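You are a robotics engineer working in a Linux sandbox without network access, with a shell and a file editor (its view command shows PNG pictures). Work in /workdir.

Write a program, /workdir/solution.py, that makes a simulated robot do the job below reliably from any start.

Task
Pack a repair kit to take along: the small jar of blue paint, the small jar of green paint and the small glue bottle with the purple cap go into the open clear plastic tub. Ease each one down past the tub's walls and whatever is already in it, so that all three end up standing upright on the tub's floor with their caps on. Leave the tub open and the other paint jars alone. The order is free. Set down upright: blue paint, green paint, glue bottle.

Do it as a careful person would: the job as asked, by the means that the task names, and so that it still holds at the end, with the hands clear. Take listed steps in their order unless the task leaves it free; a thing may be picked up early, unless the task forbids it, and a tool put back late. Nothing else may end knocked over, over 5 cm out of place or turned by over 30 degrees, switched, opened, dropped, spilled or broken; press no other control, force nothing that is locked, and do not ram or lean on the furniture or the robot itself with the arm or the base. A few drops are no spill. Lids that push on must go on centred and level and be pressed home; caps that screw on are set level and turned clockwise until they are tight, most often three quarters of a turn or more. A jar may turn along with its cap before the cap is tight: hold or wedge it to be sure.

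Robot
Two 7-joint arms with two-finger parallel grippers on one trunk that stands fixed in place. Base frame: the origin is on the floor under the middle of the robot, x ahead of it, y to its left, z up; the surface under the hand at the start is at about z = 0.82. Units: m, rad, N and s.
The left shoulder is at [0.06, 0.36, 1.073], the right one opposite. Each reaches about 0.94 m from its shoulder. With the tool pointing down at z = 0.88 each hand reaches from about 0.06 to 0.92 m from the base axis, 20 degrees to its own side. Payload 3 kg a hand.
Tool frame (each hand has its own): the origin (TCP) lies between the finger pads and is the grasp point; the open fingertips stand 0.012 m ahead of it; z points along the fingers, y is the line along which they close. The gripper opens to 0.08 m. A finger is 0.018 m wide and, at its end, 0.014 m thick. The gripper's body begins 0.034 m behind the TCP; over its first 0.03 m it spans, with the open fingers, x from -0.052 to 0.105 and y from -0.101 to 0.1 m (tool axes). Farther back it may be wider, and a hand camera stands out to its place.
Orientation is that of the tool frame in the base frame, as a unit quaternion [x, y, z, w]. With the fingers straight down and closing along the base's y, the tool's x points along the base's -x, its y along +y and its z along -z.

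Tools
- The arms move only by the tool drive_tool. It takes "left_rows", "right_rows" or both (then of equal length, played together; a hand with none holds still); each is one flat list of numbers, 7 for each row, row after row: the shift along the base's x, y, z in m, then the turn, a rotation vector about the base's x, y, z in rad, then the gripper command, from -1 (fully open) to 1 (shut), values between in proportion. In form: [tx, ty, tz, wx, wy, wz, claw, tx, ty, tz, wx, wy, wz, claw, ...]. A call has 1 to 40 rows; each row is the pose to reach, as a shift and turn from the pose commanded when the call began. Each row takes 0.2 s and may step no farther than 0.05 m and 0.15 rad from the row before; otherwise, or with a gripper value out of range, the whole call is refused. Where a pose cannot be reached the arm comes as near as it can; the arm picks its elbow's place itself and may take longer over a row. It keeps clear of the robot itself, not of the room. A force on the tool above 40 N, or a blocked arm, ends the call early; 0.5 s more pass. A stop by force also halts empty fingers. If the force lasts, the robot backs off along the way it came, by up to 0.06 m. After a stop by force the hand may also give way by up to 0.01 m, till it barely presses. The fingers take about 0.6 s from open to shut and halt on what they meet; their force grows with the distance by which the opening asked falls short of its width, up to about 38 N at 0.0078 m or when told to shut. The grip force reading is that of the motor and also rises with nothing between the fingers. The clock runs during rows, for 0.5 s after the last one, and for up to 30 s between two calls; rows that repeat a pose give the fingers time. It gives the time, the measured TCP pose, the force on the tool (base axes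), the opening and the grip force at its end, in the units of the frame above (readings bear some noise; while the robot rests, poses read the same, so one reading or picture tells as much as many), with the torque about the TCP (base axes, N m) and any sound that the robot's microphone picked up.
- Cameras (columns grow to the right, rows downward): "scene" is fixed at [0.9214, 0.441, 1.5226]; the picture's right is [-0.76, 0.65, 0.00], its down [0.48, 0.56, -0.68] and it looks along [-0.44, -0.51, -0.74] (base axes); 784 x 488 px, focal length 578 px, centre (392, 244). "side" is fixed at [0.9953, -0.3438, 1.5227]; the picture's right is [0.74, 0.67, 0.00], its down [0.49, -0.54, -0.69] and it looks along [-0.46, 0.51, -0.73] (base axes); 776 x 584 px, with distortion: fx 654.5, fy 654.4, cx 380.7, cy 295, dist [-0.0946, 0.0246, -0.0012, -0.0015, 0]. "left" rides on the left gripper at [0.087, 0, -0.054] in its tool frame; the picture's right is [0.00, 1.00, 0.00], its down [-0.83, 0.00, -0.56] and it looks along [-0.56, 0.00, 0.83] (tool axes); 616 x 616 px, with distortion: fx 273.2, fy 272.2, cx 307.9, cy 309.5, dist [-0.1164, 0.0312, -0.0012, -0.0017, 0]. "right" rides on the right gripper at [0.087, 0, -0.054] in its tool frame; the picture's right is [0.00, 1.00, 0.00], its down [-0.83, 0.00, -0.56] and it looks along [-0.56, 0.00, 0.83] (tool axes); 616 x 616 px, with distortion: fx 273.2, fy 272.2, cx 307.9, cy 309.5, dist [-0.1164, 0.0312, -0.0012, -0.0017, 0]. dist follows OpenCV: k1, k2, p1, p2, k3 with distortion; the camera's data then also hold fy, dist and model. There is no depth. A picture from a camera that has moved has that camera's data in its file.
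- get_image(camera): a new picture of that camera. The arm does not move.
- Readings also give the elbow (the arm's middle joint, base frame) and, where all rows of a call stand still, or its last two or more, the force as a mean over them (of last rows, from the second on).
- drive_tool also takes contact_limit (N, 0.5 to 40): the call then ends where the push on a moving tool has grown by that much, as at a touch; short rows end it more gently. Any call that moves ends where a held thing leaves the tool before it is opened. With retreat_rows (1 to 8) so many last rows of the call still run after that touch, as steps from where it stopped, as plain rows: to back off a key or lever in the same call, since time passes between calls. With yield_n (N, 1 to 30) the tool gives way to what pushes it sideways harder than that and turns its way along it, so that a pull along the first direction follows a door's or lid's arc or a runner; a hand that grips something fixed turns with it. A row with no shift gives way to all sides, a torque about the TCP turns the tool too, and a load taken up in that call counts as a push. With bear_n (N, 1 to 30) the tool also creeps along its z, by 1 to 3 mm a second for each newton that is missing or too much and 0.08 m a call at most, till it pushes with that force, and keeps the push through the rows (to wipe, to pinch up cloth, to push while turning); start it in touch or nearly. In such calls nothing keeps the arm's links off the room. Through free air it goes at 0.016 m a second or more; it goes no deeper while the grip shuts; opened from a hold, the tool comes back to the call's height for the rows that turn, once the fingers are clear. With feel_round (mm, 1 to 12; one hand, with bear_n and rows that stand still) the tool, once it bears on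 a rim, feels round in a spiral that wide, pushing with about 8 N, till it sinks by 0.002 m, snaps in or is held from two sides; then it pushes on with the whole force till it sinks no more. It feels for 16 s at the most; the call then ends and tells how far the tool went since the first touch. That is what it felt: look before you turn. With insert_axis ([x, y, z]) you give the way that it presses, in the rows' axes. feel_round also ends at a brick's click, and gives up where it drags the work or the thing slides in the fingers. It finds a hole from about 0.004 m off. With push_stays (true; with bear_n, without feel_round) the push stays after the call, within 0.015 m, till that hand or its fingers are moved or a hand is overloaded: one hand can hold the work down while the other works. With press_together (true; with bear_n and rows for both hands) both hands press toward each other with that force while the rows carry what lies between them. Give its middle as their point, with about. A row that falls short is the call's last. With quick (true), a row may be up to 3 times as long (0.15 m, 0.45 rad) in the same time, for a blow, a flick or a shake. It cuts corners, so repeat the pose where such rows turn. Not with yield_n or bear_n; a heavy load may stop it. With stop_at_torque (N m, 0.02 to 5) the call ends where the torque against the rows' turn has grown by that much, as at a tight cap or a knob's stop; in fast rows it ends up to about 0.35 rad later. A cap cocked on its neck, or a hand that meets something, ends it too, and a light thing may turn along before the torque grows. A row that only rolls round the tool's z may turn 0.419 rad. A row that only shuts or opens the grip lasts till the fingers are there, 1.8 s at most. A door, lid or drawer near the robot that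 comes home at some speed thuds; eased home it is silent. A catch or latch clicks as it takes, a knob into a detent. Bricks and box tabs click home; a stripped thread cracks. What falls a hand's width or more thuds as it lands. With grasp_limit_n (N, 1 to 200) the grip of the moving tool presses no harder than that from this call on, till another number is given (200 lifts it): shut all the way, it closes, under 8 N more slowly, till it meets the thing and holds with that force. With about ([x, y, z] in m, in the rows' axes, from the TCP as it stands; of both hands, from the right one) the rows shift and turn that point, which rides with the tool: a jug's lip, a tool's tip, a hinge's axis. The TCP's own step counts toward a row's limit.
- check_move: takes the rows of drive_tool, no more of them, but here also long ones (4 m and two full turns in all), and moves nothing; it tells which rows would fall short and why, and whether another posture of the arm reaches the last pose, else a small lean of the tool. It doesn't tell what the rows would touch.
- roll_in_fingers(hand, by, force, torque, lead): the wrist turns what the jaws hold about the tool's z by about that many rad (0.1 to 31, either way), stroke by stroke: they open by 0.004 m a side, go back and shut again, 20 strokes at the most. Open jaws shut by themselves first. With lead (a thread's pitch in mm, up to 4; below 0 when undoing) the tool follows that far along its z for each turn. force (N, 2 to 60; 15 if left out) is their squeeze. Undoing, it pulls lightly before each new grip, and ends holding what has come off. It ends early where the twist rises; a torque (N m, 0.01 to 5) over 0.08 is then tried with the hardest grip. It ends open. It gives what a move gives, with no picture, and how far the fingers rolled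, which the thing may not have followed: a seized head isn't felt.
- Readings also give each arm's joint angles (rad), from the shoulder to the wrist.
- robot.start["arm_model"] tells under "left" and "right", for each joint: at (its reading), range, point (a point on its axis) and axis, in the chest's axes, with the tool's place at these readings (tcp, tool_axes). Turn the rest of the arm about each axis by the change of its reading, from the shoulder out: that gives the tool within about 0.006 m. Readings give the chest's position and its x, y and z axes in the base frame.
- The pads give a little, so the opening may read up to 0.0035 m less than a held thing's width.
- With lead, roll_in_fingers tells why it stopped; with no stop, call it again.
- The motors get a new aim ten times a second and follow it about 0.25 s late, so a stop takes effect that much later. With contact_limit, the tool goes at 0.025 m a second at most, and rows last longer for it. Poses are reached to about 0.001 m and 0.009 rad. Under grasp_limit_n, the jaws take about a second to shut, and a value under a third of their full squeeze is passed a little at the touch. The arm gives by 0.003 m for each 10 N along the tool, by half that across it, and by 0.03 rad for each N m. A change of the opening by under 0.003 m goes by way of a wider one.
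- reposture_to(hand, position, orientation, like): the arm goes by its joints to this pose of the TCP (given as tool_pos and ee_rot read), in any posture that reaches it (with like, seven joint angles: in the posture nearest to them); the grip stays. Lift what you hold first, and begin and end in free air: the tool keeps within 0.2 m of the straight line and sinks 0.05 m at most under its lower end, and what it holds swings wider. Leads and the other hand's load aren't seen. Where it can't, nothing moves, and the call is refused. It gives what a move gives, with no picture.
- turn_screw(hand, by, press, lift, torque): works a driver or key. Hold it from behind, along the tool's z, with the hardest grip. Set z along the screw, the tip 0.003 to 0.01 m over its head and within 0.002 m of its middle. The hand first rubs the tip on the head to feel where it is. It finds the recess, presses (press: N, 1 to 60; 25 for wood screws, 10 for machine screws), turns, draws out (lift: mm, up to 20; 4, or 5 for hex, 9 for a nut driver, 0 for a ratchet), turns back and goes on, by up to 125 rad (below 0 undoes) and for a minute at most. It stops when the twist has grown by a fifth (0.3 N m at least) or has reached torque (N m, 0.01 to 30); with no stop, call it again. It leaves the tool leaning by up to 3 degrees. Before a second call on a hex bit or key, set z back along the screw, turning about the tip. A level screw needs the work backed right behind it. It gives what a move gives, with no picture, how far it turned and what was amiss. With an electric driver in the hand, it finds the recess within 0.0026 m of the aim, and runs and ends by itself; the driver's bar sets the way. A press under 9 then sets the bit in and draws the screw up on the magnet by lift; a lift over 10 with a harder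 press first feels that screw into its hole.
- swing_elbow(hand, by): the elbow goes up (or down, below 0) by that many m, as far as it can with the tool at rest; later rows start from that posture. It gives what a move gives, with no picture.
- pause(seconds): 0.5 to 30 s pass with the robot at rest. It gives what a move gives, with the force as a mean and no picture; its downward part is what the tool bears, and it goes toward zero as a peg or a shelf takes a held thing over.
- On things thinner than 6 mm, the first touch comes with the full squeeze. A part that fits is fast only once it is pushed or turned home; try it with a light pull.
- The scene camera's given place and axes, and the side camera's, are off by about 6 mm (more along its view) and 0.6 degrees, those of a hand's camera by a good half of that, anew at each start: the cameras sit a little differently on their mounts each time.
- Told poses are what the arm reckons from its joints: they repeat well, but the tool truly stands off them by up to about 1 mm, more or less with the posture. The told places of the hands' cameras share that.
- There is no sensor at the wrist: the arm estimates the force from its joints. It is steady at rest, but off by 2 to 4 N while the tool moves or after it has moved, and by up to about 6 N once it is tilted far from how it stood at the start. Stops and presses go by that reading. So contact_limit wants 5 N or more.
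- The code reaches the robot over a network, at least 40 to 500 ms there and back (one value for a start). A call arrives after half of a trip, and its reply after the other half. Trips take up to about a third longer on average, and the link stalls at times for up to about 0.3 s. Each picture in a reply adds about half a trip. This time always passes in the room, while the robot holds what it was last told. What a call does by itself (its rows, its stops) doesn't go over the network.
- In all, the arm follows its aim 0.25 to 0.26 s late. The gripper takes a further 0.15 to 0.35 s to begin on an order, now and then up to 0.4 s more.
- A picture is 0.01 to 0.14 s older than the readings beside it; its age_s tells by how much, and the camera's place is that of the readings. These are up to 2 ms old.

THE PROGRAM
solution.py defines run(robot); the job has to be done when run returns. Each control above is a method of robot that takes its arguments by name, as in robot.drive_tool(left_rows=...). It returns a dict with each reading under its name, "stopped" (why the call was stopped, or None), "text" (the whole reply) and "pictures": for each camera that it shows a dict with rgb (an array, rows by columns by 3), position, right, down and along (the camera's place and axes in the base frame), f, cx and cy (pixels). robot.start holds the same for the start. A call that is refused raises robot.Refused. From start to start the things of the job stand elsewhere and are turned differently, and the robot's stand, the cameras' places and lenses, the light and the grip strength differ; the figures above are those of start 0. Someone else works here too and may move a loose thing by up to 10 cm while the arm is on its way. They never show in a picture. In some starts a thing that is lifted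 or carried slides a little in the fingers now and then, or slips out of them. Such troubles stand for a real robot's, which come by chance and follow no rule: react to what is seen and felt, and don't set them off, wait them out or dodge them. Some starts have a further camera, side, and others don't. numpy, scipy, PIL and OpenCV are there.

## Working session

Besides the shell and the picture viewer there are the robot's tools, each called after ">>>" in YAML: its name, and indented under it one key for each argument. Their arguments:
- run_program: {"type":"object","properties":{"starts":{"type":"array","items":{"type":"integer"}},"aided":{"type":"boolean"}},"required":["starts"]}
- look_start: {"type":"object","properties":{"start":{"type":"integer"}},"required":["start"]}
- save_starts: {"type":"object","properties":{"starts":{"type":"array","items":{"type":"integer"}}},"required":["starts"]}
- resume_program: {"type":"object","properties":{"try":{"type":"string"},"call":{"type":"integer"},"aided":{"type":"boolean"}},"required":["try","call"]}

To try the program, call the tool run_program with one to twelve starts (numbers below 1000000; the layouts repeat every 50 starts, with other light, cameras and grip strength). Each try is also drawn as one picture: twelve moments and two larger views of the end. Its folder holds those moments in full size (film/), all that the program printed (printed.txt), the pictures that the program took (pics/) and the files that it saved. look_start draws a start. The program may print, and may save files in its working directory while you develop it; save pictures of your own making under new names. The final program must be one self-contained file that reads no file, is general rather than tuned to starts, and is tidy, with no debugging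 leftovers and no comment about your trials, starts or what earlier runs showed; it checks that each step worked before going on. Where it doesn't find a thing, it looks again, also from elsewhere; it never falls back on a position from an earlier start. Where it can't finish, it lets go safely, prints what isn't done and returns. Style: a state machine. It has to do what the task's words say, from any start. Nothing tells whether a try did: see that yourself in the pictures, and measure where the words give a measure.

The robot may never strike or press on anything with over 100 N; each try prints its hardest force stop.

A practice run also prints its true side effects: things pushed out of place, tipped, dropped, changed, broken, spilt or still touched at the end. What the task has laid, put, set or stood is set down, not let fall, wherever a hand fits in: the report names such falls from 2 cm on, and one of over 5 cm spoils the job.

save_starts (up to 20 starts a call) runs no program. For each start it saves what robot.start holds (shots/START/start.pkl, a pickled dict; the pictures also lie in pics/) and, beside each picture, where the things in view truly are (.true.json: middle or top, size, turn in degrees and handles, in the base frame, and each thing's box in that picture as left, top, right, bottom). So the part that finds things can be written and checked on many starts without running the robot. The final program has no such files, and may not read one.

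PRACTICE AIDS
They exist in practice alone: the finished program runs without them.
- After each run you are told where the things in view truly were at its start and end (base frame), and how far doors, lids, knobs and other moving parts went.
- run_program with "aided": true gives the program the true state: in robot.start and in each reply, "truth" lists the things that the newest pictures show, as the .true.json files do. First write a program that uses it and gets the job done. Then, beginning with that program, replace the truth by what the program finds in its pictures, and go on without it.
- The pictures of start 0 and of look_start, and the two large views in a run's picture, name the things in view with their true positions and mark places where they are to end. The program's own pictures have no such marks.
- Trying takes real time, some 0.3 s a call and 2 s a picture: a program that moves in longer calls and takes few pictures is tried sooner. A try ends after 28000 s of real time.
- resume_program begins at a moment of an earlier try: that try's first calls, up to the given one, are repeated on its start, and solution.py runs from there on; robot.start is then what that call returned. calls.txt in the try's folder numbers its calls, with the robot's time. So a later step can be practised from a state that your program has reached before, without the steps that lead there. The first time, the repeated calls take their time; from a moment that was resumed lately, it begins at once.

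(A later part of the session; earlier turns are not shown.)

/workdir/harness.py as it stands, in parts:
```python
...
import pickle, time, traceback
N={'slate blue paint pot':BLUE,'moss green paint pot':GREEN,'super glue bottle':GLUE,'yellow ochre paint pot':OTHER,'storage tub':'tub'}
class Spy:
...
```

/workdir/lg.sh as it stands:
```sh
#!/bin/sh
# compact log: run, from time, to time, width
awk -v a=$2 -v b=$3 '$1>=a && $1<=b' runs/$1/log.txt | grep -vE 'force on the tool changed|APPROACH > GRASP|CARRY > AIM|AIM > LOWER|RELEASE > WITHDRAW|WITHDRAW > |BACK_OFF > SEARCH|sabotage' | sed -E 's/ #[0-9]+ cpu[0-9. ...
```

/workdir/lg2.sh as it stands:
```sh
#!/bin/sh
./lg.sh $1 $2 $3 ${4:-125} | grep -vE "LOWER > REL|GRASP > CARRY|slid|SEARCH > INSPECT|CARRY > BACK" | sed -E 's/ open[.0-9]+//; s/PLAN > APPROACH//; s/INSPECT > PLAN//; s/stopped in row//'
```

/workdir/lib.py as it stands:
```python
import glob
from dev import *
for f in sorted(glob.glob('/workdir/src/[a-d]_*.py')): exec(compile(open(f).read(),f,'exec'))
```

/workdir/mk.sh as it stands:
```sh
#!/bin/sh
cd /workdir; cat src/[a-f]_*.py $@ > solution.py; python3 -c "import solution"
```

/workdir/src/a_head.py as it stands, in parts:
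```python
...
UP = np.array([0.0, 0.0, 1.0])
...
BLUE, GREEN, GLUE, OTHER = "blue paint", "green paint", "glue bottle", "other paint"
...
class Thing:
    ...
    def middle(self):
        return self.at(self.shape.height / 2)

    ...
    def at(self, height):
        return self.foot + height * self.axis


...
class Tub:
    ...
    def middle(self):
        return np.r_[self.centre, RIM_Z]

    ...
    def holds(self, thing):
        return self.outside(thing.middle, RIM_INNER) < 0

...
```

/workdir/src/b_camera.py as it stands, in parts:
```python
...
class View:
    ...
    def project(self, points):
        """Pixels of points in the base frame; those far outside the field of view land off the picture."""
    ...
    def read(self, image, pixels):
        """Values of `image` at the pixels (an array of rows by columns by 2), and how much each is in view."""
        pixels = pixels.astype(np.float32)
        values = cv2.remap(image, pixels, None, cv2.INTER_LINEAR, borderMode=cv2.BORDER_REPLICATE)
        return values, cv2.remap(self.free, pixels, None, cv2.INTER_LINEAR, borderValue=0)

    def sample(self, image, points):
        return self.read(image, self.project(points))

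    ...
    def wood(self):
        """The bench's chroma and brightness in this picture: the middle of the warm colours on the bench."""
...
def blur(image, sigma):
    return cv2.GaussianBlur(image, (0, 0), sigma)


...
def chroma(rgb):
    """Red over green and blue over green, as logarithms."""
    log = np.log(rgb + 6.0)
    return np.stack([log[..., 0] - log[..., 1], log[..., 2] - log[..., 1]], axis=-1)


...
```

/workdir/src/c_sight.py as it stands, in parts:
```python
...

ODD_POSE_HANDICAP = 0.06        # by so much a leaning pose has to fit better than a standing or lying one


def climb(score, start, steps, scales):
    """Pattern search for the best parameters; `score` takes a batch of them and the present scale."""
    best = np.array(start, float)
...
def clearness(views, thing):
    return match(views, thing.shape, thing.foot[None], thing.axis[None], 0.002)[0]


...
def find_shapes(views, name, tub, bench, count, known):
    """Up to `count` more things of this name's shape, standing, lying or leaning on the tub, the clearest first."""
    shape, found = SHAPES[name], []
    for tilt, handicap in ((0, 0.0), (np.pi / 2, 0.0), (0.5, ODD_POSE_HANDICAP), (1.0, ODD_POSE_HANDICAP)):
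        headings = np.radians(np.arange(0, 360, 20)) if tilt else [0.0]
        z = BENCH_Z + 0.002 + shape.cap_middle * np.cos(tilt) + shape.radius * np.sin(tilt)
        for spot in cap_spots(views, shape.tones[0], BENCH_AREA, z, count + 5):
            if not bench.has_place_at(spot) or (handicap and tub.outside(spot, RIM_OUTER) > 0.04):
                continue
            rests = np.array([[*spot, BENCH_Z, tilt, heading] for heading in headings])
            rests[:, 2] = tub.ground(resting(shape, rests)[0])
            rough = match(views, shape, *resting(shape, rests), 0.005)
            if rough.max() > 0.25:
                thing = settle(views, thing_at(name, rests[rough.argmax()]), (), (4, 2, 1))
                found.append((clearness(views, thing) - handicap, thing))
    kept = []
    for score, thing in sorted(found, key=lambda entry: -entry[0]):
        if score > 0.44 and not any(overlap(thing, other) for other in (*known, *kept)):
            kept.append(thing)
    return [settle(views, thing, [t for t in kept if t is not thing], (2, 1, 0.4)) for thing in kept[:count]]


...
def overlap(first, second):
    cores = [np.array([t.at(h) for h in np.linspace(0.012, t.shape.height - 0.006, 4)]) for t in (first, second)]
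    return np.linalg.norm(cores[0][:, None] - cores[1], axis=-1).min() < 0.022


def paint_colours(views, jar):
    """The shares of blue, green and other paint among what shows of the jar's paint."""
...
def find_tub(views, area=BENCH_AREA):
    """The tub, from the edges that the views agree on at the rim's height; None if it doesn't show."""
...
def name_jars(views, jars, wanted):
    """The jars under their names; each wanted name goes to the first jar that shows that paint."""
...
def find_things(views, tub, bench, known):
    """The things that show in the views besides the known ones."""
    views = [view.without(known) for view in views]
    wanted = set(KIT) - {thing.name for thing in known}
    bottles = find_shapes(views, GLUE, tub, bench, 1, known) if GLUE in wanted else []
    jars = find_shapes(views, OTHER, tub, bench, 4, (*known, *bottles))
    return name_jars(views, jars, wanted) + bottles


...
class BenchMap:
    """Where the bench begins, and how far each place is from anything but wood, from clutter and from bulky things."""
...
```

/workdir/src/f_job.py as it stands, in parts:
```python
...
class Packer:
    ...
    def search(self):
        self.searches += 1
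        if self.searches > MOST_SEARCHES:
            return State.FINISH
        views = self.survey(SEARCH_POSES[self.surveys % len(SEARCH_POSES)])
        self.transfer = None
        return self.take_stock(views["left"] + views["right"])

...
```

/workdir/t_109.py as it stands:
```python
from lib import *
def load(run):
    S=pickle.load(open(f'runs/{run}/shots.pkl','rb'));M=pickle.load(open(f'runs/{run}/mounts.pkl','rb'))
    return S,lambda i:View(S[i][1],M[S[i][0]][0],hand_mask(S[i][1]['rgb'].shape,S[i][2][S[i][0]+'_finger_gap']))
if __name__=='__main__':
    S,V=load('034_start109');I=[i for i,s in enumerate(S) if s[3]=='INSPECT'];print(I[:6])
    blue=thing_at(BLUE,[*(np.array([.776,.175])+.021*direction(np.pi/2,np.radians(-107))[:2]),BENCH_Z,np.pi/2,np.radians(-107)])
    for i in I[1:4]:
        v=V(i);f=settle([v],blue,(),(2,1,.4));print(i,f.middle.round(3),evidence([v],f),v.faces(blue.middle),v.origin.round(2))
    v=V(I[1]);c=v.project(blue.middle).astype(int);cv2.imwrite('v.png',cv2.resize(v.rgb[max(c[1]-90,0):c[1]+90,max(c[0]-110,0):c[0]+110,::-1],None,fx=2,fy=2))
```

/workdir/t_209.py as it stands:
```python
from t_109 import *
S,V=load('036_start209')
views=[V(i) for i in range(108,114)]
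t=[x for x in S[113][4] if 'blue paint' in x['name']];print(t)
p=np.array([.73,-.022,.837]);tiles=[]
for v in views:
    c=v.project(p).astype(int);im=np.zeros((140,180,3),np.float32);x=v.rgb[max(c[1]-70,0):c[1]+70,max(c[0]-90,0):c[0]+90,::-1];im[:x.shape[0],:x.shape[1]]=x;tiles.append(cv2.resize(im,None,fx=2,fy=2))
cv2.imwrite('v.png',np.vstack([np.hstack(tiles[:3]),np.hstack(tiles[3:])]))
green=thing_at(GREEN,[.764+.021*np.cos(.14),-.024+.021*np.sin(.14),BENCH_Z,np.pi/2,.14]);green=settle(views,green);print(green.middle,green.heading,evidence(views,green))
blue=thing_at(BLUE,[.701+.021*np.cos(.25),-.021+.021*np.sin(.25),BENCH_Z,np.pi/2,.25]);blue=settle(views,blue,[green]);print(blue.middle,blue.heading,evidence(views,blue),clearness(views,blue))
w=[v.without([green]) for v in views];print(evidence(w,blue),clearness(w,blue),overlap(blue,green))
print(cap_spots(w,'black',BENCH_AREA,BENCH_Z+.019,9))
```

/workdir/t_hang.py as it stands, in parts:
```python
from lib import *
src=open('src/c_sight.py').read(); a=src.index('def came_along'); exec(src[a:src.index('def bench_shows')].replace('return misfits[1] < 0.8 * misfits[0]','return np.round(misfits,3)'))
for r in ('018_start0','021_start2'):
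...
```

```bash
cd /workdir && cat > t_faint.py <<'E'
from t_109 import *
import sys,inspect,re
src=open('src/c_sight.py').read()
exec(re.search(r'def find_shapes.*?\n\n\n',src,re.S).group(0).replace('score > 0.44','score > 0.30'))
N={'slate blue paint pot':BLUE,'moss green paint pot':GREEN,'super glue bottle':GLUE,'yellow ochre paint pot':OTHER}
out=[]
runs=sorted(glob.glob('runs/03[2-6]_start*/shots.pkl'))[int(sys.argv[1])::2]
for f in runs:
    run=f.split('/')[1];S,V=load(run);G=[];g=[]
    for i,s in enumerate(S):
        if s[3]=='SEARCH' and (not g or len(g)<6): g.append(i)
        else:
            if len(g) in(4,6):G.append(g)
            g=[]
    for g in G[:8]:
        views=[V(i) for i in g];tub=find_tub(views)
        if tub is None: continue
        bench=BenchMap(views,tub,None);T={}
        for i in g:
            for t in S[i][4]:
                if t['name'] in N:T[N[t['name']]]=t
        b=find_shapes(views,GLUE,tub,bench,1,[]);J=find_shapes(views,OTHER,tub,bench,6,b)
        for t in b+J:
            sh=paint_colours(views,t) if t.name!=GLUE else np.zeros(3)
            nm=GLUE if t.name==GLUE else (BLUE,GREEN,OTHER)[sh.argmax()] if 2*sh.max()-sh.sum()>.25 else None
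            true=[k for k,x in T.items() if np.linalg.norm(np.array(x['centre'])-t.middle)<.012]
            out.append((run,g[0],nm,clearness(views,t)-.06*(.1<t.tilt<1.5),2*sh.max()-sh.sum(),true,t.middle.round(3),round(t.tilt,2),bool(tub.holds(t))))
pickle.dump(out,open(f'faint{sys.argv[1]}.pkl','wb'))
E
(time python3 t_faint.py 0) 2>&1 | tail -4 & python3 t_faint.py 1; wait
python3 - <<'E'
import pickle
O=pickle.load(open('/workdir/faint0.pkl','rb'))+pickle.load(open('/workdir/faint1.pkl','rb'))
print(len(O),len({o[:2] for o in O}))
for o in sorted(O,key=lambda o:o[3]):
    if o[3]<.46 and o[2] and o[2]!='other paint': print(o[0],o[1],o[2],round(o[3],2),round(o[4],2),o[5],o[6],o[7],o[8])
E
```

```text
real	1m56.712s
user	1m53.507s
sys	0m1.563s
696 160
034_start106 34 blue paint 0.06 0.29 [] [0.698 0.431 0.837] 1.57 False
036_start201 55 blue paint 0.19 0.53 [] [ 0.817 -0.098  0.837] 1.57 False
036_start201 39 blue paint 0.26 0.9 [] [ 0.825 -0.111  0.837] 1.57 False
036_start212 22 blue paint 0.3 0.93 [] [0.519 0.137 0.846] 0.0 False
036_start209 80 blue paint 0.3 0.58 [] [ 0.804 -0.095  0.837] 1.57 False
036_start204 63 blue paint 0.3 0.93 [] [ 0.522 -0.136  0.846] 0.0 False
035_start165 56 blue paint 0.31 0.92 [] [ 0.979 -0.488  0.837] 1.57 False
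036_start212 39 blue paint 0.31 0.98 [] [0.944 0.356 0.837] 1.57 False
034_start100 17 blue paint 0.31 0.93 [] [ 0.875 -0.54   0.837] 1.57 False
034_start100 35 blue paint 0.31 0.94 [] [ 0.524 -0.139  0.846] 0.0 False
036_start212 12 blue paint 0.31 0.98 [] [0.945 0.357 0.837] 1.57 False
036_start204 56 blue paint 0.31 0.94 [] [ 0.882 -0.534  0.837] 1.57 False
035_start152 56 blue paint 0.31 0.94 [] [ 0.51  -0.138  0.846] 0.0 False
033_start75 34 blue paint 0.31 0.98 [] [0.945 0.357 0.837] 1.57 False
036_start212 50 blue paint 0.31 0.98 [] [0.945 0.356 0.837] 1.57 False
036_start216 47 blue paint 0.31 0.79 [] [ 0.882 -0.485  0.837] 1.57 False
036_start212 22 blue paint 0.31 0.98 [] [0.945 0.356 0.837] 1.57 False
036_start209 52 blue paint 0.32 0.55 [] [1.03  0.413 0.837] 1.57 False
035_start154 23 blue paint 0.32 0.66 [] [ 0.634 -0.036  0.854] 0.88 True
035_start151 52 blue paint 0.32 0.67 [] [0.608 0.565 0.837] 1.57 False
032_start72 26 blue paint 0.32 0.92 [] [ 0.516 -0.136  0.846] 0.0 False
033_start77 38 blue paint 0.32 0.98 [] [ 0.871 -0.063  0.837] 1.57 False
036_start216 53 blue paint 0.32 0.81 [] [ 0.882 -0.485  0.837] 1.57 False
035_start151 29 blue paint 0.32 0.44 [] [0.604 0.542 0.837] 1.57 False
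033_start79 47 green paint 0.32 0.88 ['green paint'] [ 0.766 -0.031  0.85 ] 0.0 True
035_start165 56 blue paint 0.33 0.88 [] [1.045 0.454 0.837] 1.57 False
036_start216 23 blue paint 0.33 0.94 [] [0.515 0.138 0.846] 0.0 False
036_start221 30 blue paint 0.33 0.41 [] [1.028 0.413 0.837] 1.57 False
034_start106 34 blue paint 0.33 0.48 [] [0.997 0.445 0.837] 1.57 False
036_start212 28 blue paint 0.33 0.93 [] [0.518 0.136 0.846] 0.0 False
036_start216 12 blue paint 0.33 0.94 [] [0.517 0.137 0.846] 0.0 False
036_start216 61 blue paint 0.33 0.94 [] [ 0.877 -0.489  0.837] 1.57 False
035_start152 70 blue paint 0.34 0.64 [] [0.944 0.404 0.837] 1.57 False
036_start216 29 blue paint 0.34 0.92 [] [ 0.884 -0.48   0.837] 1.57 False
034_start129 33 blue paint 0.34 0.73 [] [1.027 0.424 0.837] 1.57 False
034_start129 62 glue bottle 0.34 0.0 [] [0.767 0.016 0.862] 0.72 True
034_start106 12 blue paint 0.34 0.47 [] [0.998 0.444 0.837] 1.57 False
034_start129 91 glue bottle 0.34 0.0 [] [0.767 0.015 0.862] 0.72 True
034_start100 12 blue paint 0.34 0.94 [] [ 0.524 -0.139  0.846] 0.0 False
035_start152 48 blue paint 0.34 0.49 [] [0.944 0.404 0.837] 1.57 False
036_start216 23 blue paint 0.35 0.74 [] [ 0.883 -0.485  0.837] 1.57 False
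032_start72 26 blue paint 0.35 0.93 [] [0.526 0.138 0.846] 0.0 False
036_start216 81 blue paint 0.36 0.67 [] [ 0.883 -0.486  0.837] 1.57 False
034_start100 12 blue paint 0.36 0.94 [] [0.514 0.137 0.846] 0.0 False
033_start75 12 blue paint 0.36 0.56 [] [0.929 0.553 0.837] 1.57 False
035_start152 40 blue paint 0.36 0.96 [] [ 0.882 -0.537  0.837] 1.57 False
035_start152 48 blue paint 0.36 0.92 [] [ 0.881 -0.539  0.837] 1.57 False
035_start155 23 green paint 0.36 0.53 ['green paint'] [ 0.676 -0.005  0.855] 0.52 True
035_start152 62 blue paint 0.37 0.96 [] [ 0.883 -0.538  0.837] 1.57 False
032_start72 26 blue paint 0.37 0.71 ['blue paint'] [0.718 0.068 0.855] 0.36 True
035_start152 70 blue paint 0.37 0.93 [] [ 0.882 -0.538  0.837] 1.57 False
034_start129 17 green paint 0.38 0.43 ['green paint'] [ 0.769 -0.042  0.85 ] 0.0 True
036_start209 47 blue paint 0.38 0.97 [] [0.756 0.106 0.841] 1.57 True
036_start216 71 blue paint 0.39 0.94 [] [ 0.882 -0.487  0.837] 1.57 False
035_start159 40 green paint 0.39 0.84 ['green paint'] [0.708 0.132 0.85 ] 0.0 True
034_start100 17 blue paint 0.39 0.5 [] [1.006 0.397 0.837] 1.57 False
036_start207 39 green paint 0.41 0.98 ['green paint'] [0.71  0.032 0.841] 1.57 True
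035_start157 60 blue paint 0.41 0.94 ['blue paint'] [0.742 0.262 0.837] 1.57 False
035_start154 43 blue paint 0.42 0.76 ['blue paint'] [ 0.629 -0.048  0.85 ] 0.0 True
034_start116 83 green paint 0.42 0.95 ['green paint'] [ 0.703 -0.031  0.837] 1.57 False
036_start207 53 green paint 0.42 0.98 ['green paint'] [0.71  0.032 0.841] 1.57 True
036_start216 61 blue paint 0.42 0.61 [] [1.003 0.443 0.837] 1.57 False
036_start216 29 blue paint 0.43 0.36 [] [1.003 0.443 0.837] 1.57 False
035_start152 70 blue paint 0.43 0.95 ['blue paint'] [ 0.628 -0.059  0.837] 1.57 False
036_start204 56 green paint 0.43 0.66 ['green paint'] [0.625 0.026 0.853] 0.98 True
034_start129 82 blue paint 0.43 0.7 ['blue paint'] [ 0.793 -0.001  0.852] 0.1 True
035_start151 72 green paint 0.43 0.68 ['green paint'] [0.908 0.151 0.85 ] 0.22 False
033_start77 12 green paint 0.43 0.91 ['green paint'] [ 0.747 -0.129  0.846] 0.0 False
036_start209 23 green paint 0.43 0.97 ['green paint'] [0.711 0.137 0.841] 1.57 True
034_start129 54 blue paint 0.44 0.7 ['blue paint'] [ 0.793 -0.001  0.852] 0.1 True
035_start157 41 blue paint 0.44 0.97 ['blue paint'] [0.741 0.174 0.837] 1.57 False
036_start204 39 glue bottle 0.44 0.0 ['glue bottle'] [ 0.659 -0.23   0.864] 0.0 False
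035_start157 17 blue paint 0.44 0.96 ['blue paint'] [0.789 0.085 0.837] 1.57 False
035_start159 45 green paint 0.44 0.82 ['green paint'] [0.708 0.132 0.85 ] 0.0 True
035_start154 23 glue bottle 0.44 0.0 ['glue bottle'] [ 0.659 -0.231  0.864] 0.0 False
035_start154 12 glue bottle 0.44 0.0 ['glue bottle'] [ 0.659 -0.231  0.864] 0.0 False
034_start109 17 blue paint 0.44 0.96 ['blue paint'] [0.776 0.175 0.837] 1.57 False
036_start204 63 glue bottle 0.45 0.0 ['glue bottle'] [ 0.659 -0.23   0.864] 0.0 False
034_start109 36 blue paint 0.45 0.96 ['blue paint'] [0.776 0.175 0.837] 1.57 False
035_start152 56 blue paint 0.45 0.84 [] [ 0.61  -0.06   0.837] 1.57 False
035_start152 34 blue paint 0.45 0.85 [] [ 0.61  -0.06   0.837] 1.57 False
034_start109 55 blue paint 0.45 0.96 ['blue paint'] [0.776 0.175 0.837] 1.57 False
034_start114 28 blue paint 0.45 0.5 ['blue paint'] [0.68  0.032 0.85 ] 0.0 True
034_start114 22 blue paint 0.45 0.5 ['blue paint'] [0.68  0.032 0.85 ] 0.0 True
036_start204 23 glue bottle 0.45 0.0 ['glue bottle'] [ 0.659 -0.23   0.864] 0.0 False
036_start204 12 glue bottle 0.46 0.0 ['glue bottle'] [ 0.658 -0.23   0.864] 0.0 False
034_start116 83 glue bottle 0.46 0.0 ['glue bottle'] [ 0.659 -0.18   0.864] 0.0 False
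035_start154 43 glue bottle 0.46 0.0 ['glue bottle'] [0.633 0.034 0.868] 0.0 True
```

```bash
cd /workdir && python3 - <<'E'
import pickle
O=pickle.load(open('/workdir/faint0.pkl','rb'))+pickle.load(open('/workdir/faint1.pkl','rb'))
for o in sorted(O,key=lambda o:o[3]):
    if .33<o[3]<.5 and (not o[5] or o[2] is None): print(o[0],o[1],o[2],round(o[3],2),round(o[4],2),o[5],o[6],o[7],o[8]) if .55<o[6][0]<.87 else 0
E
```

```text
034_start129 62 glue bottle 0.34 0.0 [] [0.767 0.016 0.862] 0.72 True
035_start159 12 None 0.34 0.0 [] [0.65  0.479 0.837] 1.57 False
035_start152 70 other paint 0.34 0.72 [] [ 0.62  -0.099  0.846] 0.0 False
034_start129 91 glue bottle 0.34 0.0 [] [0.767 0.015 0.862] 0.72 True
035_start151 29 None 0.34 0.0 [] [0.604 0.583 0.837] 1.57 False
033_start76 25 None 0.34 0.0 [] [0.611 0.504 0.837] 1.57 False
036_start209 47 blue paint 0.38 0.97 [] [0.756 0.106 0.841] 1.57 True
036_start229 22 None 0.39 0.0 ['green paint'] [ 0.77  -0.029  0.853] 0.14 True
034_start100 35 None 0.4 -0.08 ['blue paint'] [0.66  0.139 0.85 ] 0.0 True
036_start204 56 None 0.4 0.15 ['blue paint'] [ 0.623 -0.008  0.85 ] 0.0 True
035_start155 34 None 0.41 0.12 [] [ 0.68  -0.008  0.855] 0.66 True
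035_start151 12 None 0.41 0.0 [] [0.642 0.59  0.837] 1.57 False
035_start151 72 None 0.41 0.0 [] [0.642 0.589 0.837] 1.57 False
035_start157 17 None 0.41 0.0 [] [ 0.646 -0.563  0.837] 1.57 False
035_start157 41 None 0.41 0.0 [] [ 0.646 -0.564  0.837] 1.57 False
035_start151 24 None 0.41 0.0 [] [0.642 0.59  0.837] 1.57 False
034_start126 34 None 0.41 0.17 [] [0.64  0.59  0.837] 1.57 False
034_start126 40 None 0.42 0.0 [] [0.641 0.59  0.837] 1.57 False
034_start126 12 None 0.42 0.17 [] [0.641 0.59  0.837] 1.57 False
034_start126 23 None 0.42 0.0 [] [0.641 0.591 0.837] 1.57 False
035_start151 18 None 0.42 0.0 [] [0.643 0.589 0.837] 1.57 False
033_start79 36 None 0.43 0.0 [] [0.636 0.591 0.837] 1.57 False
033_start79 20 None 0.43 0.0 [] [0.637 0.59  0.837] 1.57 False
035_start152 48 other paint 0.45 0.95 [] [ 0.616 -0.089  0.837] 1.57 False
035_start152 56 blue paint 0.45 0.84 [] [ 0.61  -0.06   0.837] 1.57 False
035_start152 34 blue paint 0.45 0.85 [] [ 0.61  -0.06   0.837] 1.57 False
036_start209 65 None 0.45 0.15 ['green paint'] [0.778 0.097 0.841] 1.57 True
```

```bash
cd /workdir && python3 - <<'E'
import re
p='src/c_sight.py';s=open(p).read()
s=s.replace('''ODD_POSE_HANDICAP = 0.06        # by so much a leaning pose has to fit better than a standing or lying one
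''','''ODD_POSE_HANDICAP = 0.06        # by so much a leaning pose has to fit better than a standing or lying one
CLEAR_OUTLINE = 0.44
FAINT_OUTLINE = 0.37            # enough for a wanted thing in front of the clutter at the bench's back
BENCH_BACK = 0.86
''')
s=s.replace('''        if score > 0.44 and not any(overlap(thing, other) for other in (*known, *kept)):
''','''        shows = score > (FAINT_OUTLINE if thing.middle[0] < BENCH_BACK else CLEAR_OUTLINE)
        if shows and not any(overlap(thing, other) for other in (*known, *kept)):
''')
s=s.replace('''    return name_jars(views, jars, wanted) + bottles
''','''    return [thing for thing in name_jars(views, jars, wanted) + bottles
            if thing.name in wanted or clearness(views, thing) > CLEAR_OUTLINE]
''')
open(p,'w').write(s)
E
cat >> t_209.py <<'E'
tub=find_tub(views);b=BenchMap(views,tub,None);print([(t.name,t.middle.round(3)) for t in find_things(views,tub,b,[green])])
E
python3 t_209.py 2>/dev/null | tail -1
```

```text
[('other paint', array([0.76 , 0.35 , 0.846])), ('blue paint', array([ 0.707, -0.024,  0.837])), ('glue bottle', array([ 0.76 , -0.231,  0.864]))]
```

```bash
cd /workdir && ./mk.sh harness.py && for r in 035_start179 035_start157; do echo $r; wc -l runs/$r/calls.txt; grep -E "landed|FINISH|END" runs/$r/log.txt | cut -c1-260; tail -2 runs/$r/calls.txt | cut -c1-150; done
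```

```text
035_start179
376 runs/035_start179/calls.txt
42.0    !landed [-0.002  0.002] 0.849 tilt 0 yaw rel -157.0
134.3    !landed [-0.113 -0.063] 0.862 tilt 0 yaw rel -131.0
169.9    !landed [-0.09  -0.044] 0.862 tilt 0 yaw rel -130.0
205.1    !landed [-0.013  0.019] 0.838 tilt 90 yaw rel 95.0
653.7 PLAN > FINISH #142 cpu0.1 
658.1 FINISH > END #142 cpu0.0 
658.1 END {'blue paint': ([0.794, -0.005, 0.849], 0), 'green paint': ([0.871, -0.102, 0.837], 90), 'glue bottle': ([0.766, -0.035, 0.866], 0), 'other paint': ([0.76, 0.35, 0.845], 0), 'tub': ([0.796, -0.006, 0.85], 0)}
375 653.8 s get_image
376 658.1 s drive_tool
035_start157
596 runs/035_start157/calls.txt
43.4    !landed [0.095 0.022] 0.837 tilt 90 yaw rel -10.0
466.5    !landed [ 0.079 -0.167] 0.845 tilt 0 yaw rel -77.0
502.1    !landed [ 0.039 -0.075] 0.845 tilt 0 yaw rel -83.0
537.6    !landed [-0.001  0.001] 0.849 tilt 0 yaw rel -42.0
1210.8 PLAN > FINISH #226 cpu0.0 
1215.5 FINISH > END #226 cpu0.0 
1215.5 END {'blue paint': ([0.688, 0.066, 0.849], 0), 'green paint': ([0.645, 0.073, 0.849], 0), 'glue bottle': ([0.729, 0.059, 0.866], 0), 'other paint': ([0.76, 0.35, 0.845], 0), 'tub': ([0.687, 0.065, 0.85], 0)}
595 1211.0 s get_image
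596 1215.5 s drive_tool
```

```bash
cd /workdir && awk '$2>44 && $2<62' runs/035_start157/calls.txt | cut -c1-60 | head -5; grep -nE "LEAVE_TUB >|landed" runs/035_start179/log.txt | cut -c1-100; awk '$2>255 && $2<330' runs/035_start179/calls.txt | cut -c1-40 | tr '\n' ';'
```

```text
25 47.2 s drive_tool
26 50.0 s pause
27 51.5 s drive_tool
28 54.4 s drive_tool
29 54.7 s get_image
8:42.0    !landed [-0.002  0.002] 0.849 tilt 0 yaw rel -157.0
35:134.3    !landed [-0.113 -0.063] 0.862 tilt 0 yaw rel -131.0
45:169.9    !landed [-0.09  -0.044] 0.862 tilt 0 yaw rel -130.0
57:205.1    !landed [-0.013  0.019] 0.838 tilt 90 yaw rel 95.0
151 255.1 s drive_tool;152 255.1 s get_image;153 256.2 s drive_tool;154 256.3 s get_image;155 261.7 s drive_tool;156 261.7 s get_image;157 270.0 s drive_tool;158 270.1 s check_move;159 274.8 s drive_tool;160 274.9 s get_image;161 277.0 s drive_tool;162 279.9 s drive_tool;163 280.0 s get_image;164 280.0 s get_image;165 281.8 s drive_tool;166 281.9 s get_image;167 282.0 s get_image;168 284.3 s drive_tool;169 284.4 s get_image;170 284.5 s get_image;171 288.6 s drive_tool;172 291.1 s drive_tool;173 291.2 s get_image;174 292.6 s drive_tool;175 292.6 s get_image;176 294.4 s drive_tool;177 294.5 s get_image;178 296.2 s drive_tool;179 296.2 s get_image;180 301.4 s drive_tool;181 301.5 s get_image;182 305.0 s check_move;183 307.2 s drive_tool;184 307.2 s get_image;185 310.2 s drive_tool;186 312.4 s drive_tool;187 314.5 s drive_tool;188 316.3 s drive_tool;189 316.4 s get_image;190 319.9 s drive_tool;191 322.9 s drive_tool;192 324.4 s drive_tool;193 324.5 s get_image;194 325.9 s drive_tool;195 325.9 s get_image;196 327.3 s drive_tool;197 329.7 s drive_tool;198 329.7 s get_image;
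```

```bash
cd /workdir && ./lg2.sh 035_start179 200 660 150 | grep -vE "LOOK_ROUND" | tail -22
```

```text
400.7 TAKE_TUB > TIP_OUT gap .0078 tub [.796, -.006, .85] 45.0 0
425.2 TIP_OUT > RETURN_TUB gap .0074 tub [.751, .097, 1.006] 100.0 55
439.4 RETURN_TUB > SEARCH gap .0196 tub [.796, -.006, .85] 45.0 0
454.9  tub[.795 -.005]46 gre[.873 -.101]t90h54 blu[.722 .05] glu[.732 .19]t90h-93
454.9  blue left c101.0 h.048 pick[336. 18.] place[336. 18.] goal[.795 -.005 .824] tilt0
463.8 stop  8 (left hand): the held thing left the tool; the comman [.7231, .0478, .9556] [1.2, .8, -.9] .0
478.7  tub[.796 -.005]45 gre[.87 -.1]t90h51 glu[.731 .19]t90h-92 blu[.672 .015]t90h-146
478.7  blue left c8.7 h.048 pick[-146. -50.] place[305. 40.] goal[.73 .08 .82] tilt0
496.2 !moved blue [.673, .015, .837] -> [.674, .018, .837] yaw -52.0 tilt 90
518.9  blue left c101.0 h.048 pick[335. 18.] place[335. 18.] goal[.796 -.005 .824] tilt0
544.7  tub[.796 -.005]45 gre[.873 -.102]t90h57 glu[.731 .19]t90h-93 blu[.795 -.005]
544.7  glue left c9.3 h.066 pick[-93. -30.] place[295. 60.] goal[.73 .28 .82] tilt0
558.5 stop  9 (left hand): the held thing left the tool; the comman [.7297, .1673, .9414] [.1, 1.0, -.7] .0
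574.4  tub[.796 -.006]45 gre[.873 -.101]t90h55 blu[.795 -.006] glu[.776 .174]t90h-102
574.4  glue left c11.6 h.066 pick[-102. -30.] place[55. 60.] goal[.78 .27 .82] tilt0
611.9  glue left c101.0 h.066 pick[355. 18.] place[355. 18.] goal[.766 -.036 .824] tilt0
642.2  tub[.796 -.006]45 gre[.875 -.101]t90h62 blu[.795 -.005] glu[.767 -.035]
642.2 PLAN > SEARCH 
653.7  tub[.796 -.006]45 gre[.873 -.101]t90h55 blu[.795 -.005] glu[.767 -.036]
653.7 PLAN > FINISH 
658.1 FINISH > END 
658.1 END {'blue': ([.794, -.005, .849], 0), 'green': ([.871, -.102, .837], 90), 'glue': ([.766, -.035, .866], 0), 'other': ([.76, .35, .845], 0), 'tu
```

>>> resume_program:
  try: "035_start157"
  call: 28
  aided: true

```text
start 157: the program ran to its end; ended at 350 s after 153 calls; force stops 0; side effects: pot slate blue tipped; picture: runs/037_start157/film.png
truly, at the start (base frame, m): slate blue paint pot middle [0.8, 0.25, 0.845], turned -90.0 degrees; carry box top [0.714, 0.028, 0.824], turned 25.0 degrees; moss green paint pot middle [0.8, -0.13, 0.845], turned -90.0 degrees; super glue bottle middle [0.76, -0.23, 0.862], turned -90.0 degrees; yellow ochre pot lid middle [0.76, 0.35, 0.868], turned -90.0 degrees; slate blue pot lid middle [0.8, 0.25, 0.868], turned -90.0 degrees; yellow ochre paint pot middle [0.76, 0.35, 0.845], turned -90.0 degrees; super glue cap middle [0.76, -0.23, 0.892], turned -90.0 degrees; storage tub middle [0.714, 0.028, 0.85], turned 25.0 degrees; moss green pot lid middle [0.8, -0.13, 0.868], turned -90.0 degrees
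truly, at the end (base frame, m): slate blue paint pot middle [0.755, 0.01, 0.852], turned -33.0 degrees; carry box top [0.714, -0.008, 0.824], turned 26.0 degrees; moss green paint pot middle [0.712, -0.008, 0.849], turned -31.0 degrees; super glue bottle middle [0.675, -0.025, 0.866], turned -68.0 degrees; yellow ochre pot lid middle [0.76, 0.35, 0.868], turned -90.0 degrees; lid middle [0.78, -0.5, 0.833], turned -90.0 degrees; yellow ochre paint pot middle [0.76, 0.35, 0.845], turned -90.0 degrees
truly, parts that move: primer spray button slides from 0 (shut) to 3 (open) mm: -0 at the start, -0 to -0 on the way, -0 at the end
All three stand in the tub.
```

```bash
cd /workdir && ./lg.sh 037_start157 0 400 200
```

```text
70.9 CALIBRATE > INSPECT tub[.711 .029]27 gre[.799 -.13] blu[.79 .086]t90h101 glu[.76 -.229]
85.9 INSPECT > PLAN tub[.713 .029]25 gre[.799 -.13] blu[.79 .086]t90h104 glu[.76 -.229]
91.4 PLAN > APPROACH green right c100.5 h.048 open.052 pick[375. 10.] place[75. 10.] goal[.713 .029 .824] tilt0
102.2 GRASP > CARRY gap .0308 dz -.1 in hand None
114.4 LOWER > RELEASE gap .0308 dz -.3 in hand [5. 1. 26.]
122.3 INSPECT > SEARCH tub[.715 .028]26 blu[.79 .086]t90h104 glu[.76 -.229] gre[.713 .029]
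128.9 SEARCH > INSPECT tub[.711 .03]28 blu[.789 .086]t90h98 glu[.76 -.229] gre[.711 .031]
136.4 INSPECT > SEARCH tub[.713 .03]26 blu[.789 .086]t90h98 glu[.76 -.229] gre[.711 .031]
148.4 SEARCH > INSPECT tub[.712 .029]26 blu[.789 .085]t90h100 glu[.76 -.229] gre[.711 .03]
156.0 INSPECT > PLAN tub[.713 .029]25 blu[.791 .087]t90h105 glu[.76 -.229] gre[.71 .03]
161.9 PLAN > APPROACH glue right c100.0 h.066 open.040 pick[375. .] place[35. -.] goal[.675 .012 .824] tilt0
172.4 GRASP > CARRY gap .0196 dz .5 in hand None
186.3 LOWER > RELEASE gap .0196 dz .2 in hand [1. . 27.]
194.1 INSPECT > SEARCH tub[.715 .029]25 blu[.791 .087]t90h105 gre[.71 .03] glu[.675 .012]
200.6 SEARCH > INSPECT tub[.712 .03]27 blu[.789 .086]t90h97 gre[.711 .031] glu[.674 .012]
208.1 INSPECT > SEARCH tub[.713 .03]26 blu[.789 .086]t90h97 gre[.711 .031] glu[.674 .012]
220.4 SEARCH > INSPECT tub[.712 .029]26 blu[.79 .085]t90h101 gre[.711 .03] glu[.674 .012]
228.0 INSPECT > PLAN tub[.713 .029]25 blu[.791 .086]t90h105 gre[.711 .03] glu[.674 .012]
234.4 PLAN > TAKE_TUB right c5.0 pick[.764 .008 .877][25. 23.] n2 lift.005 to[. -.035]
242.8 !moved tub [.714, .028, .85] -> [.713, .029, .851] yaw 26.0 tilt 2
245.7 TAKE_TUB > MOVE_TUB gap .0073 tub [.713, .029, .851] 26.0 2
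248.0 MOVE_TUB > SET_TUB_DOWN gap .007 tub [.713, -.007, .852] 26.0 3
249.6 SET_TUB_DOWN > LEAVE_TUB 
249.6 !moved tub [.714, -.008, .852] -> [.714, -.008, .85] yaw 26.0 tilt 0
254.1 LEAVE_TUB > SEARCH gap .0199 tub [.714, -.008, .85] 26.0 0
259.7 SEARCH > INSPECT tub[.711 -.006]28 blu[.789 .086]t90h99 gre[.711 -.008] glu[.674 -.024]
267.3 INSPECT > PLAN tub[.715 -.007]26 blu[.789 .086]t90h99 gre[.713 -.007] glu[.674 -.024]
274.2 check: left hand would fall short: row 11, 12 (row 11: the arm is stretched; short by .003 m and .227 rad; another posture of the arm reaches the last pose)
274.2 check: left hand would fall short: row 11, 12 (row 11: the arm is stretched; short by .003 m and .227 rad; another posture of the arm reaches the last pose)
274.2 PLAN > APPROACH blue left c10.1 h.048 open.052 pick[279. 33.] place[86. -57.] goal[.72 .09 .82] tilt0
283.3 !moved blue [.791, .088, .837] -> [.789, .086, .837] yaw 12.0 tilt 90
285.9 GRASP > CARRY gap .0322 dz -.4 in hand None
303.5 LOWER > RELEASE gap .0322 dz 1.2 in hand [-18. . 17.]
312.8 PLAN > APPROACH blue left c1.7 h.048 open.052 pick[316. .] place[26. -.] goal[.753 .011 .824] tilt0
324.5 GRASP > CARRY gap .0325 dz -.2 in hand None
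337.1 LOWER > RELEASE gap .0325 dz -.1 in hand [-2. . 23.]
345.2 INSPECT > PLAN tub[.713 -.007]26 gre[.713 -.007] glu[.674 -.024] blu[.754 .011]
345.2 PLAN > FINISH 
349.9 FINISH > END 
349.9 END {'blue': ([.755, .01, .852], 180), 'green': ([.712, -.008, .849], 0), 'glue': ([.675, -.025, .866], 0), 'other': ([.76, .35, .845], 0), 'tub': ([.714, -.008, .85], 0)}
```

View /workdir/runs/037_start157/film.png

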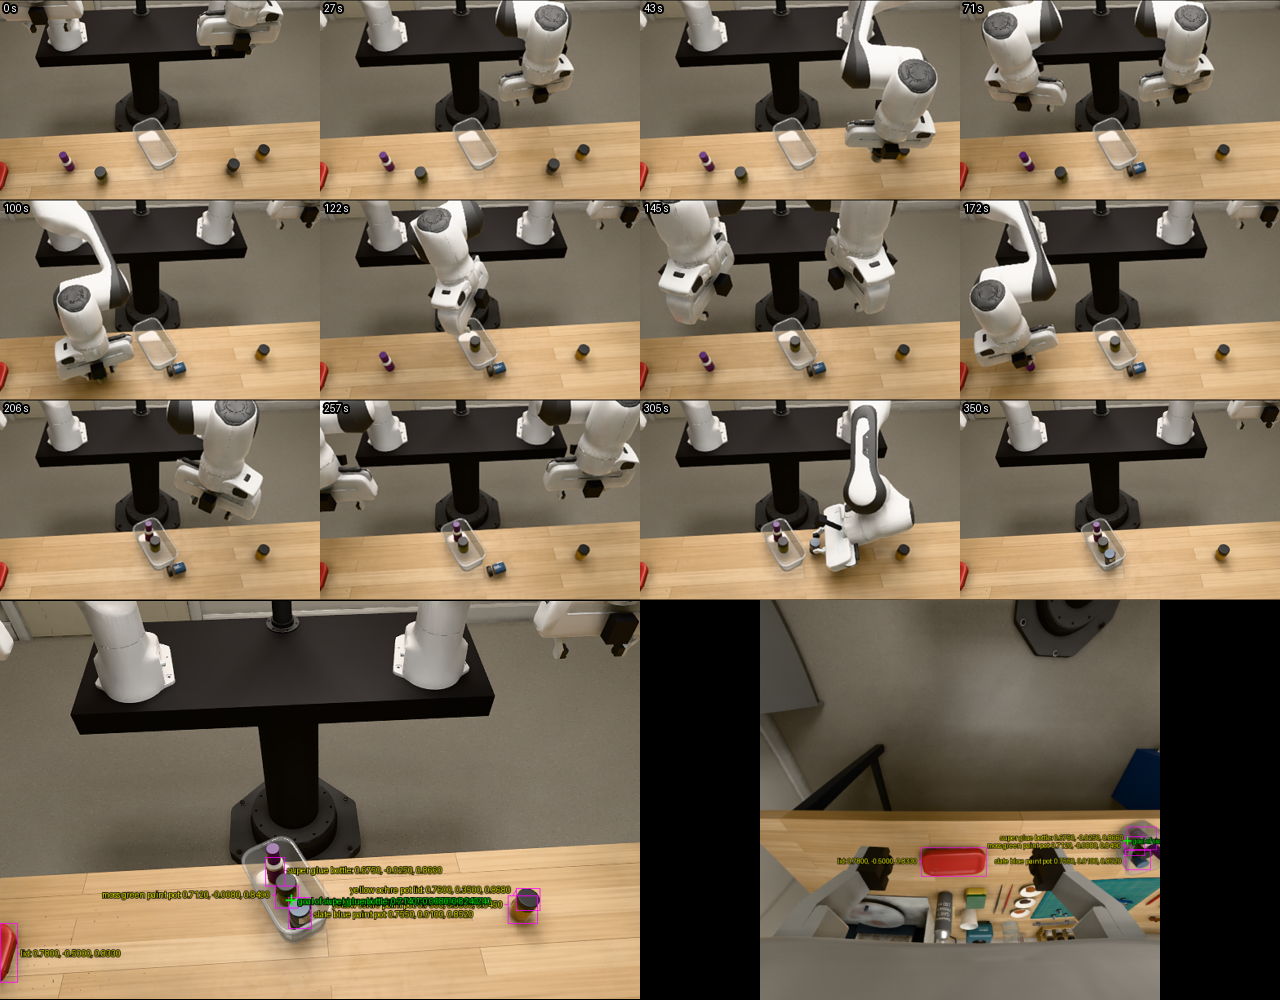

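```bash
cd /workdir && cat > t_flip.py <<'E'
from t_109 import *
S,V=load('037_start157')
print([(i,s[3][:4]) for i,s in enumerate(S)][30:])
tiles=[]
for i in [7,9,10,len(S)-15,len(S)-14,len(S)-11,len(S)-10,len(S)-6,len(S)-5,len(S)-1]:
    v=V(i);t=[x for j in range(i+1) for x in S[j][4] if 'blue paint' in x['name']][-1];p=np.array(t['centre'])
    c=v.project(p).astype(int);big=np.pad(v.rgb,((100,100),(100,100),(0,0)));x=big[c[1]+30:c[1]+170,c[0]+30:c[0]+170,::-1]
    tiles.append(cv2.resize(x,(280,280)) if x.size else np.zeros((280,280,3)))
cv2.imwrite('v.png',np.uint8(np.vstack([np.hstack(tiles[:5]),np.hstack(tiles[5:])])))
E
python3 t_flip.py
```

```text
[(30, 'WITH'), (31, 'WITH'), (32, 'INSP'), (33, 'SEAR'), (34, 'SEAR'), (35, 'SEAR'), (36, 'SEAR'), (37, 'INSP'), (38, 'SEAR'), (39, 'SEAR'), (40, 'SEAR'), (41, 'SEAR'), (42, 'SEAR'), (43, 'SEAR'), (44, 'INSP'), (45, 'SEAR'), (46, 'SEAR'), (47, 'SEAR'), (48, 'SEAR'), (49, 'INSP'), (50, 'APPR'), (51, 'AIM'), (52, 'WITH'), (53, 'WITH'), (54, 'WITH'), (55, 'APPR'), (56, 'AIM'), (57, 'WITH'), (58, 'WITH'), (59, 'INSP')]
```

View /workdir/v.png

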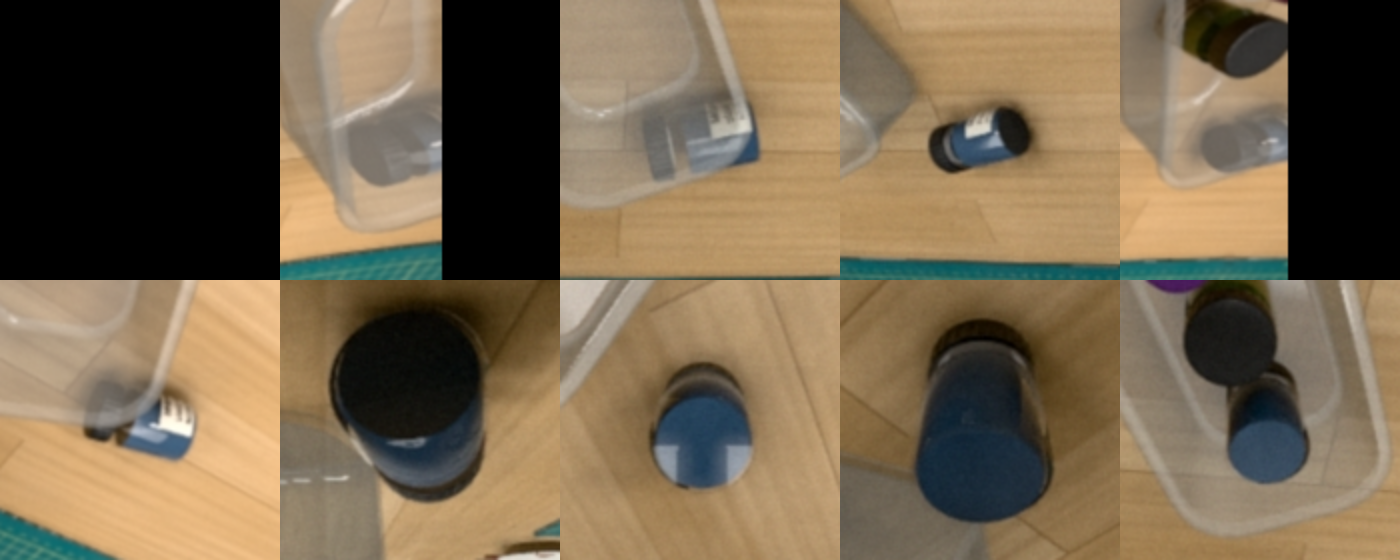

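```bash
cd /workdir && grep -c "tilt 1[5-8][0-9]" runs/0*/log.txt | grep -v ":0"; grep -h "tilt 1[2-8][0-9]" runs/0*/log.txt | cut -c1-130 | head; python3 - <<'E'
import pickle
S=pickle.load(open('/workdir/runs/036_start209/shots.pkl','rb'))
for i in (69,70,72,110): print([(t['name'],t['centre'],t.get('tilt')) for t in S[i][4] if 'pot' in t['name']])
E
```

```text
[('slate blue paint pot', [0.748, 0.115, 0.852], 180), ('moss green paint pot', [0.778, 0.094, 0.841], 90), ('moss green pot lid', [0.784, 0.116, 0.841], 90), ('slate blue pot lid', [0.748, 0.115, 0.829], 180), ('yellow ochre pot lid', [0.76, 0.35, 0.868], 0), ('yellow ochre paint pot', [0.76, 0.35, 0.845], 0)]
[('slate blue paint pot', [0.748, 0.115, 0.852], 180), ('moss green paint pot', [0.778, 0.094, 0.841], 90), ('moss green pot lid', [0.784, 0.116, 0.841], 90), ('slate blue pot lid', [0.748, 0.115, 0.829], 180), ('yellow ochre pot lid', [0.76, 0.35, 0.868], 0), ('yellow ochre paint pot', [0.76, 0.35, 0.845], 0)]
[('slate blue paint pot', [0.748, 0.115, 0.852], 180), ('moss green paint pot', [0.778, 0.094, 0.841], 90), ('moss green pot lid', [0.784, 0.116, 0.841], 90), ('slate blue pot lid', [0.748, 0.115, 0.829], 180), ('yellow ochre pot lid', [0.76, 0.35, 0.868], 0), ('yellow ochre paint pot', [0.76, 0.35, 0.845], 0)]
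[('slate blue paint pot', [0.702, -0.021, 0.837], 90), ('moss green paint pot', [0.762, -0.024, 0.837], 90), ('slate blue pot lid', [0.725, -0.018, 0.837], 90), ('yellow ochre pot lid', [0.76, 0.35, 0.868], 0), ('moss green pot lid', [0.785, -0.022, 0.837], 90), ('yellow ochre paint pot', [0.76, 0.35, 0.845], 0)]
```

```bash
cd /workdir && ./lg.sh 036_start209 185 420 190 | grep -v "LOOK_ROUND >"
```

```text
188.1 LEAVE_TUB > SEARCH gap .0204 tub [.746, .115, .85] -26.0 0
196.5 SEARCH > INSPECT tub[.746 .116]154 glu[.761 -.23] gre[.646 -.077]t90h-86 blu[.774 -.055]t90h123
202.4 INSPECT > PLAN tub[.747 .115]154 glu[.761 -.23] gre[.646 -.077]t90h-86 blu[.774 -.055]t90h123
212.8 PLAN > APPROACH blue right c13.2 h.048 open.052 pick[303. 27.] place[294. -63.] goal[.71 -.04 .82] tilt0
223.2 GRASP > CARRY gap .0329 dz .3 in hand None
234.5 LOWER > RELEASE gap .0326 dz -.8 in hand [-16. -. 14.]
247.2 PLAN > APPROACH blue left c100.1 h.048 open.052 pick[324. .] place[374. -.] goal[.747 .115 .824] tilt0
257.7 GRASP > CARRY gap .0326 dz .3 in hand None
268.6 LOWER > RELEASE gap .0326 dz .0 in hand [-1. -1. 23.]
275.1 INSPECT > SEARCH tub[.748 .115]154 glu[.761 -.23] gre[.645 -.076]t90h-82 blu[.747 .115]
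280.0 SEARCH > INSPECT tub[.746 .116]154 glu[.761 -.23] gre[.644 -.077]t90h-81 blu[.749 .115]
285.7 INSPECT > SEARCH tub[.747 .115]154 glu[.761 -.23] gre[.644 -.077]t90h-81 blu[.749 .115]
295.6 SEARCH > INSPECT tub[.745 .115]154 glu[.761 -.23] gre[.646 -.077]t90h-86 blu[.749 .115]
301.9 INSPECT > PLAN tub[.747 .115]154 glu[.761 -.23] gre[.646 -.077]t90h-86 blu[.749 .115]
309.2 PLAN > APPROACH green right c8.9 h.048 open.052 pick[-86. -50.] place[414. 40.] goal[.72 .02 .82] tilt0
320.3 GRASP > CARRY gap .0311 dz .3 in hand None
336.1 LOWER > RELEASE gap .0311 dz 1.7 in hand [14. -1. 24.]
348.0 PLAN > APPROACH green left c2.3 h.048 open.052 pick[284. .] place[334. -.] goal[.785 .097 .824] tilt0
358.1 GRASP > CARRY gap .0311 dz .0 in hand None
360.3 !slid green [6. -5. 114.] was [. -1. 26.] tilt 90 gap .0 tcp [.7854, .0964, .9555] t 363.9
360.3 !landed [.038 -.006] .841 tilt 90 yaw rel 189.0
366.4 CARRY > BACK_OFF 
372.5 SEARCH > LOOK_ROUND tub[.746 .116]154 glu[.76 -.23] oth[.778 .097]t90h72
405.3 SEARCH > INSPECT tub[.745 .115]154 glu[.76 -.23] blu[.749 .115]t177h-43 gre[.777 .096]t90h69
412.0 INSPECT > PLAN tub[.748 .115]154 glu[.76 -.23] blu[.749 .115]t177h-43 gre[.777 .096]t90h69
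418.0 PLAN > TAKE_TUB right c12.8 pick[.697 .094 .877][154. -48.] n10 lift.038 to[. .001]
```

```bash
cd /workdir && cat > t_ends0.py <<'E'
from t_109 import *
import sys
# collect crops-free samples: per view, hue relative to wood and light at the two ends of true jars
out=[]
def zones(jar):
    across=np.cross(jar.axis,[0.6,0.48,0.64]);across/=np.linalg.norm(across)
    turn=np.linspace(0,2*np.pi,36,endpoint=False)[:,None]
    n=np.cos(turn)*across+np.sin(turn)*np.cross(jar.axis,across)
    side=jar.foot+np.linspace(.045,.05,3)[:,None,None]*jar.axis+.016*n
    top=jar.at(.053)+np.array([.004,.008,.012])[:,None,None]*n
    return np.r_[side,top],np.r_[np.broadcast_to(n,side.shape),np.broadcast_to(jar.axis,top.shape)]
for f in sorted(glob.glob('runs/03[2-7]_start*/shots.pkl'))[int(sys.argv[1])::2]:
    run=f.split('/')[1];S,V=load(run)
    for i,s in enumerate(S):
        if s[3] in('AIM','WITHDRAW','FOLLOW_TUB'): continue
        T={t['name']:t for t in s[4]};v=None
        for c in('slate blue','moss green'):
            if c+' paint pot' in T and c+' pot lid' in T:
                p,l=np.array(T[c+' paint pot']['centre']),np.array(T[c+' pot lid']['centre']);a=(l-p)/np.linalg.norm(l-p);tilt=T[c+' paint pot']['tilt']
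                if tilt<5:
                    if i%4: continue
                    a=UP
                v=v or V(i);jar=Thing(BLUE,p-.025*a,a);rec=[]
                img=blur(v.rgb,.8)
                for j in(jar,Thing(BLUE,jar.at(.053),-a)):
                    P,Nn=zones(j);r=v.origin-P;d=np.linalg.norm(r,axis=-1);r/=d[...,None];val,seen=v.sample(img,P)
                    rec.append(np.float32(np.dstack([chroma(val)-v.wood[0],val.max(-1)/v.wood[1],seen*(r*Nn).sum(-1),d])))
                out.append((run,i,s[3],c,tilt,p,rec))
pickle.dump(out,open(f'ends{sys.argv[1]}.pkl','wb'))
E
python3 t_ends0.py 0 & python3 t_ends0.py 1; wait
cat > t_ends1.py <<'E'
import pickle,numpy as np,cv2
O=pickle.load(open('ends0.pkl','rb'))+pickle.load(open('ends1.pkl','rb'));print(len(O))
ims=[]
for c in('slate blue','moss green'):
  row=[]
  for k in(0,1):
    for part in(slice(0,3),slice(3,6)):
        X=np.concatenate([o[6][k][part].reshape(-1,5) for o in O if o[3]==c]);X=X[X[:,3]>.35]
        H=np.histogram2d(X[:,1],X[:,0],bins=150,range=[[-1.5,1.5],[-1.5,1.5]])[0][::-1];H=np.log1p(H);im=cv2.applyColorMap(np.uint8(255*H/H.max()),cv2.COLORMAP_JET);im=cv2.resize(im,(300,300),interpolation=0)
        for g in range(0,300,50): im[g]=im[g]//2+60;im[:,g]=im[:,g]//2+60
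        row.append(im)
  ims.append(np.hstack(row))
cv2.imwrite('v.png',np.vstack(ims))
E
python3 t_ends1.py
```

```text
2224
```

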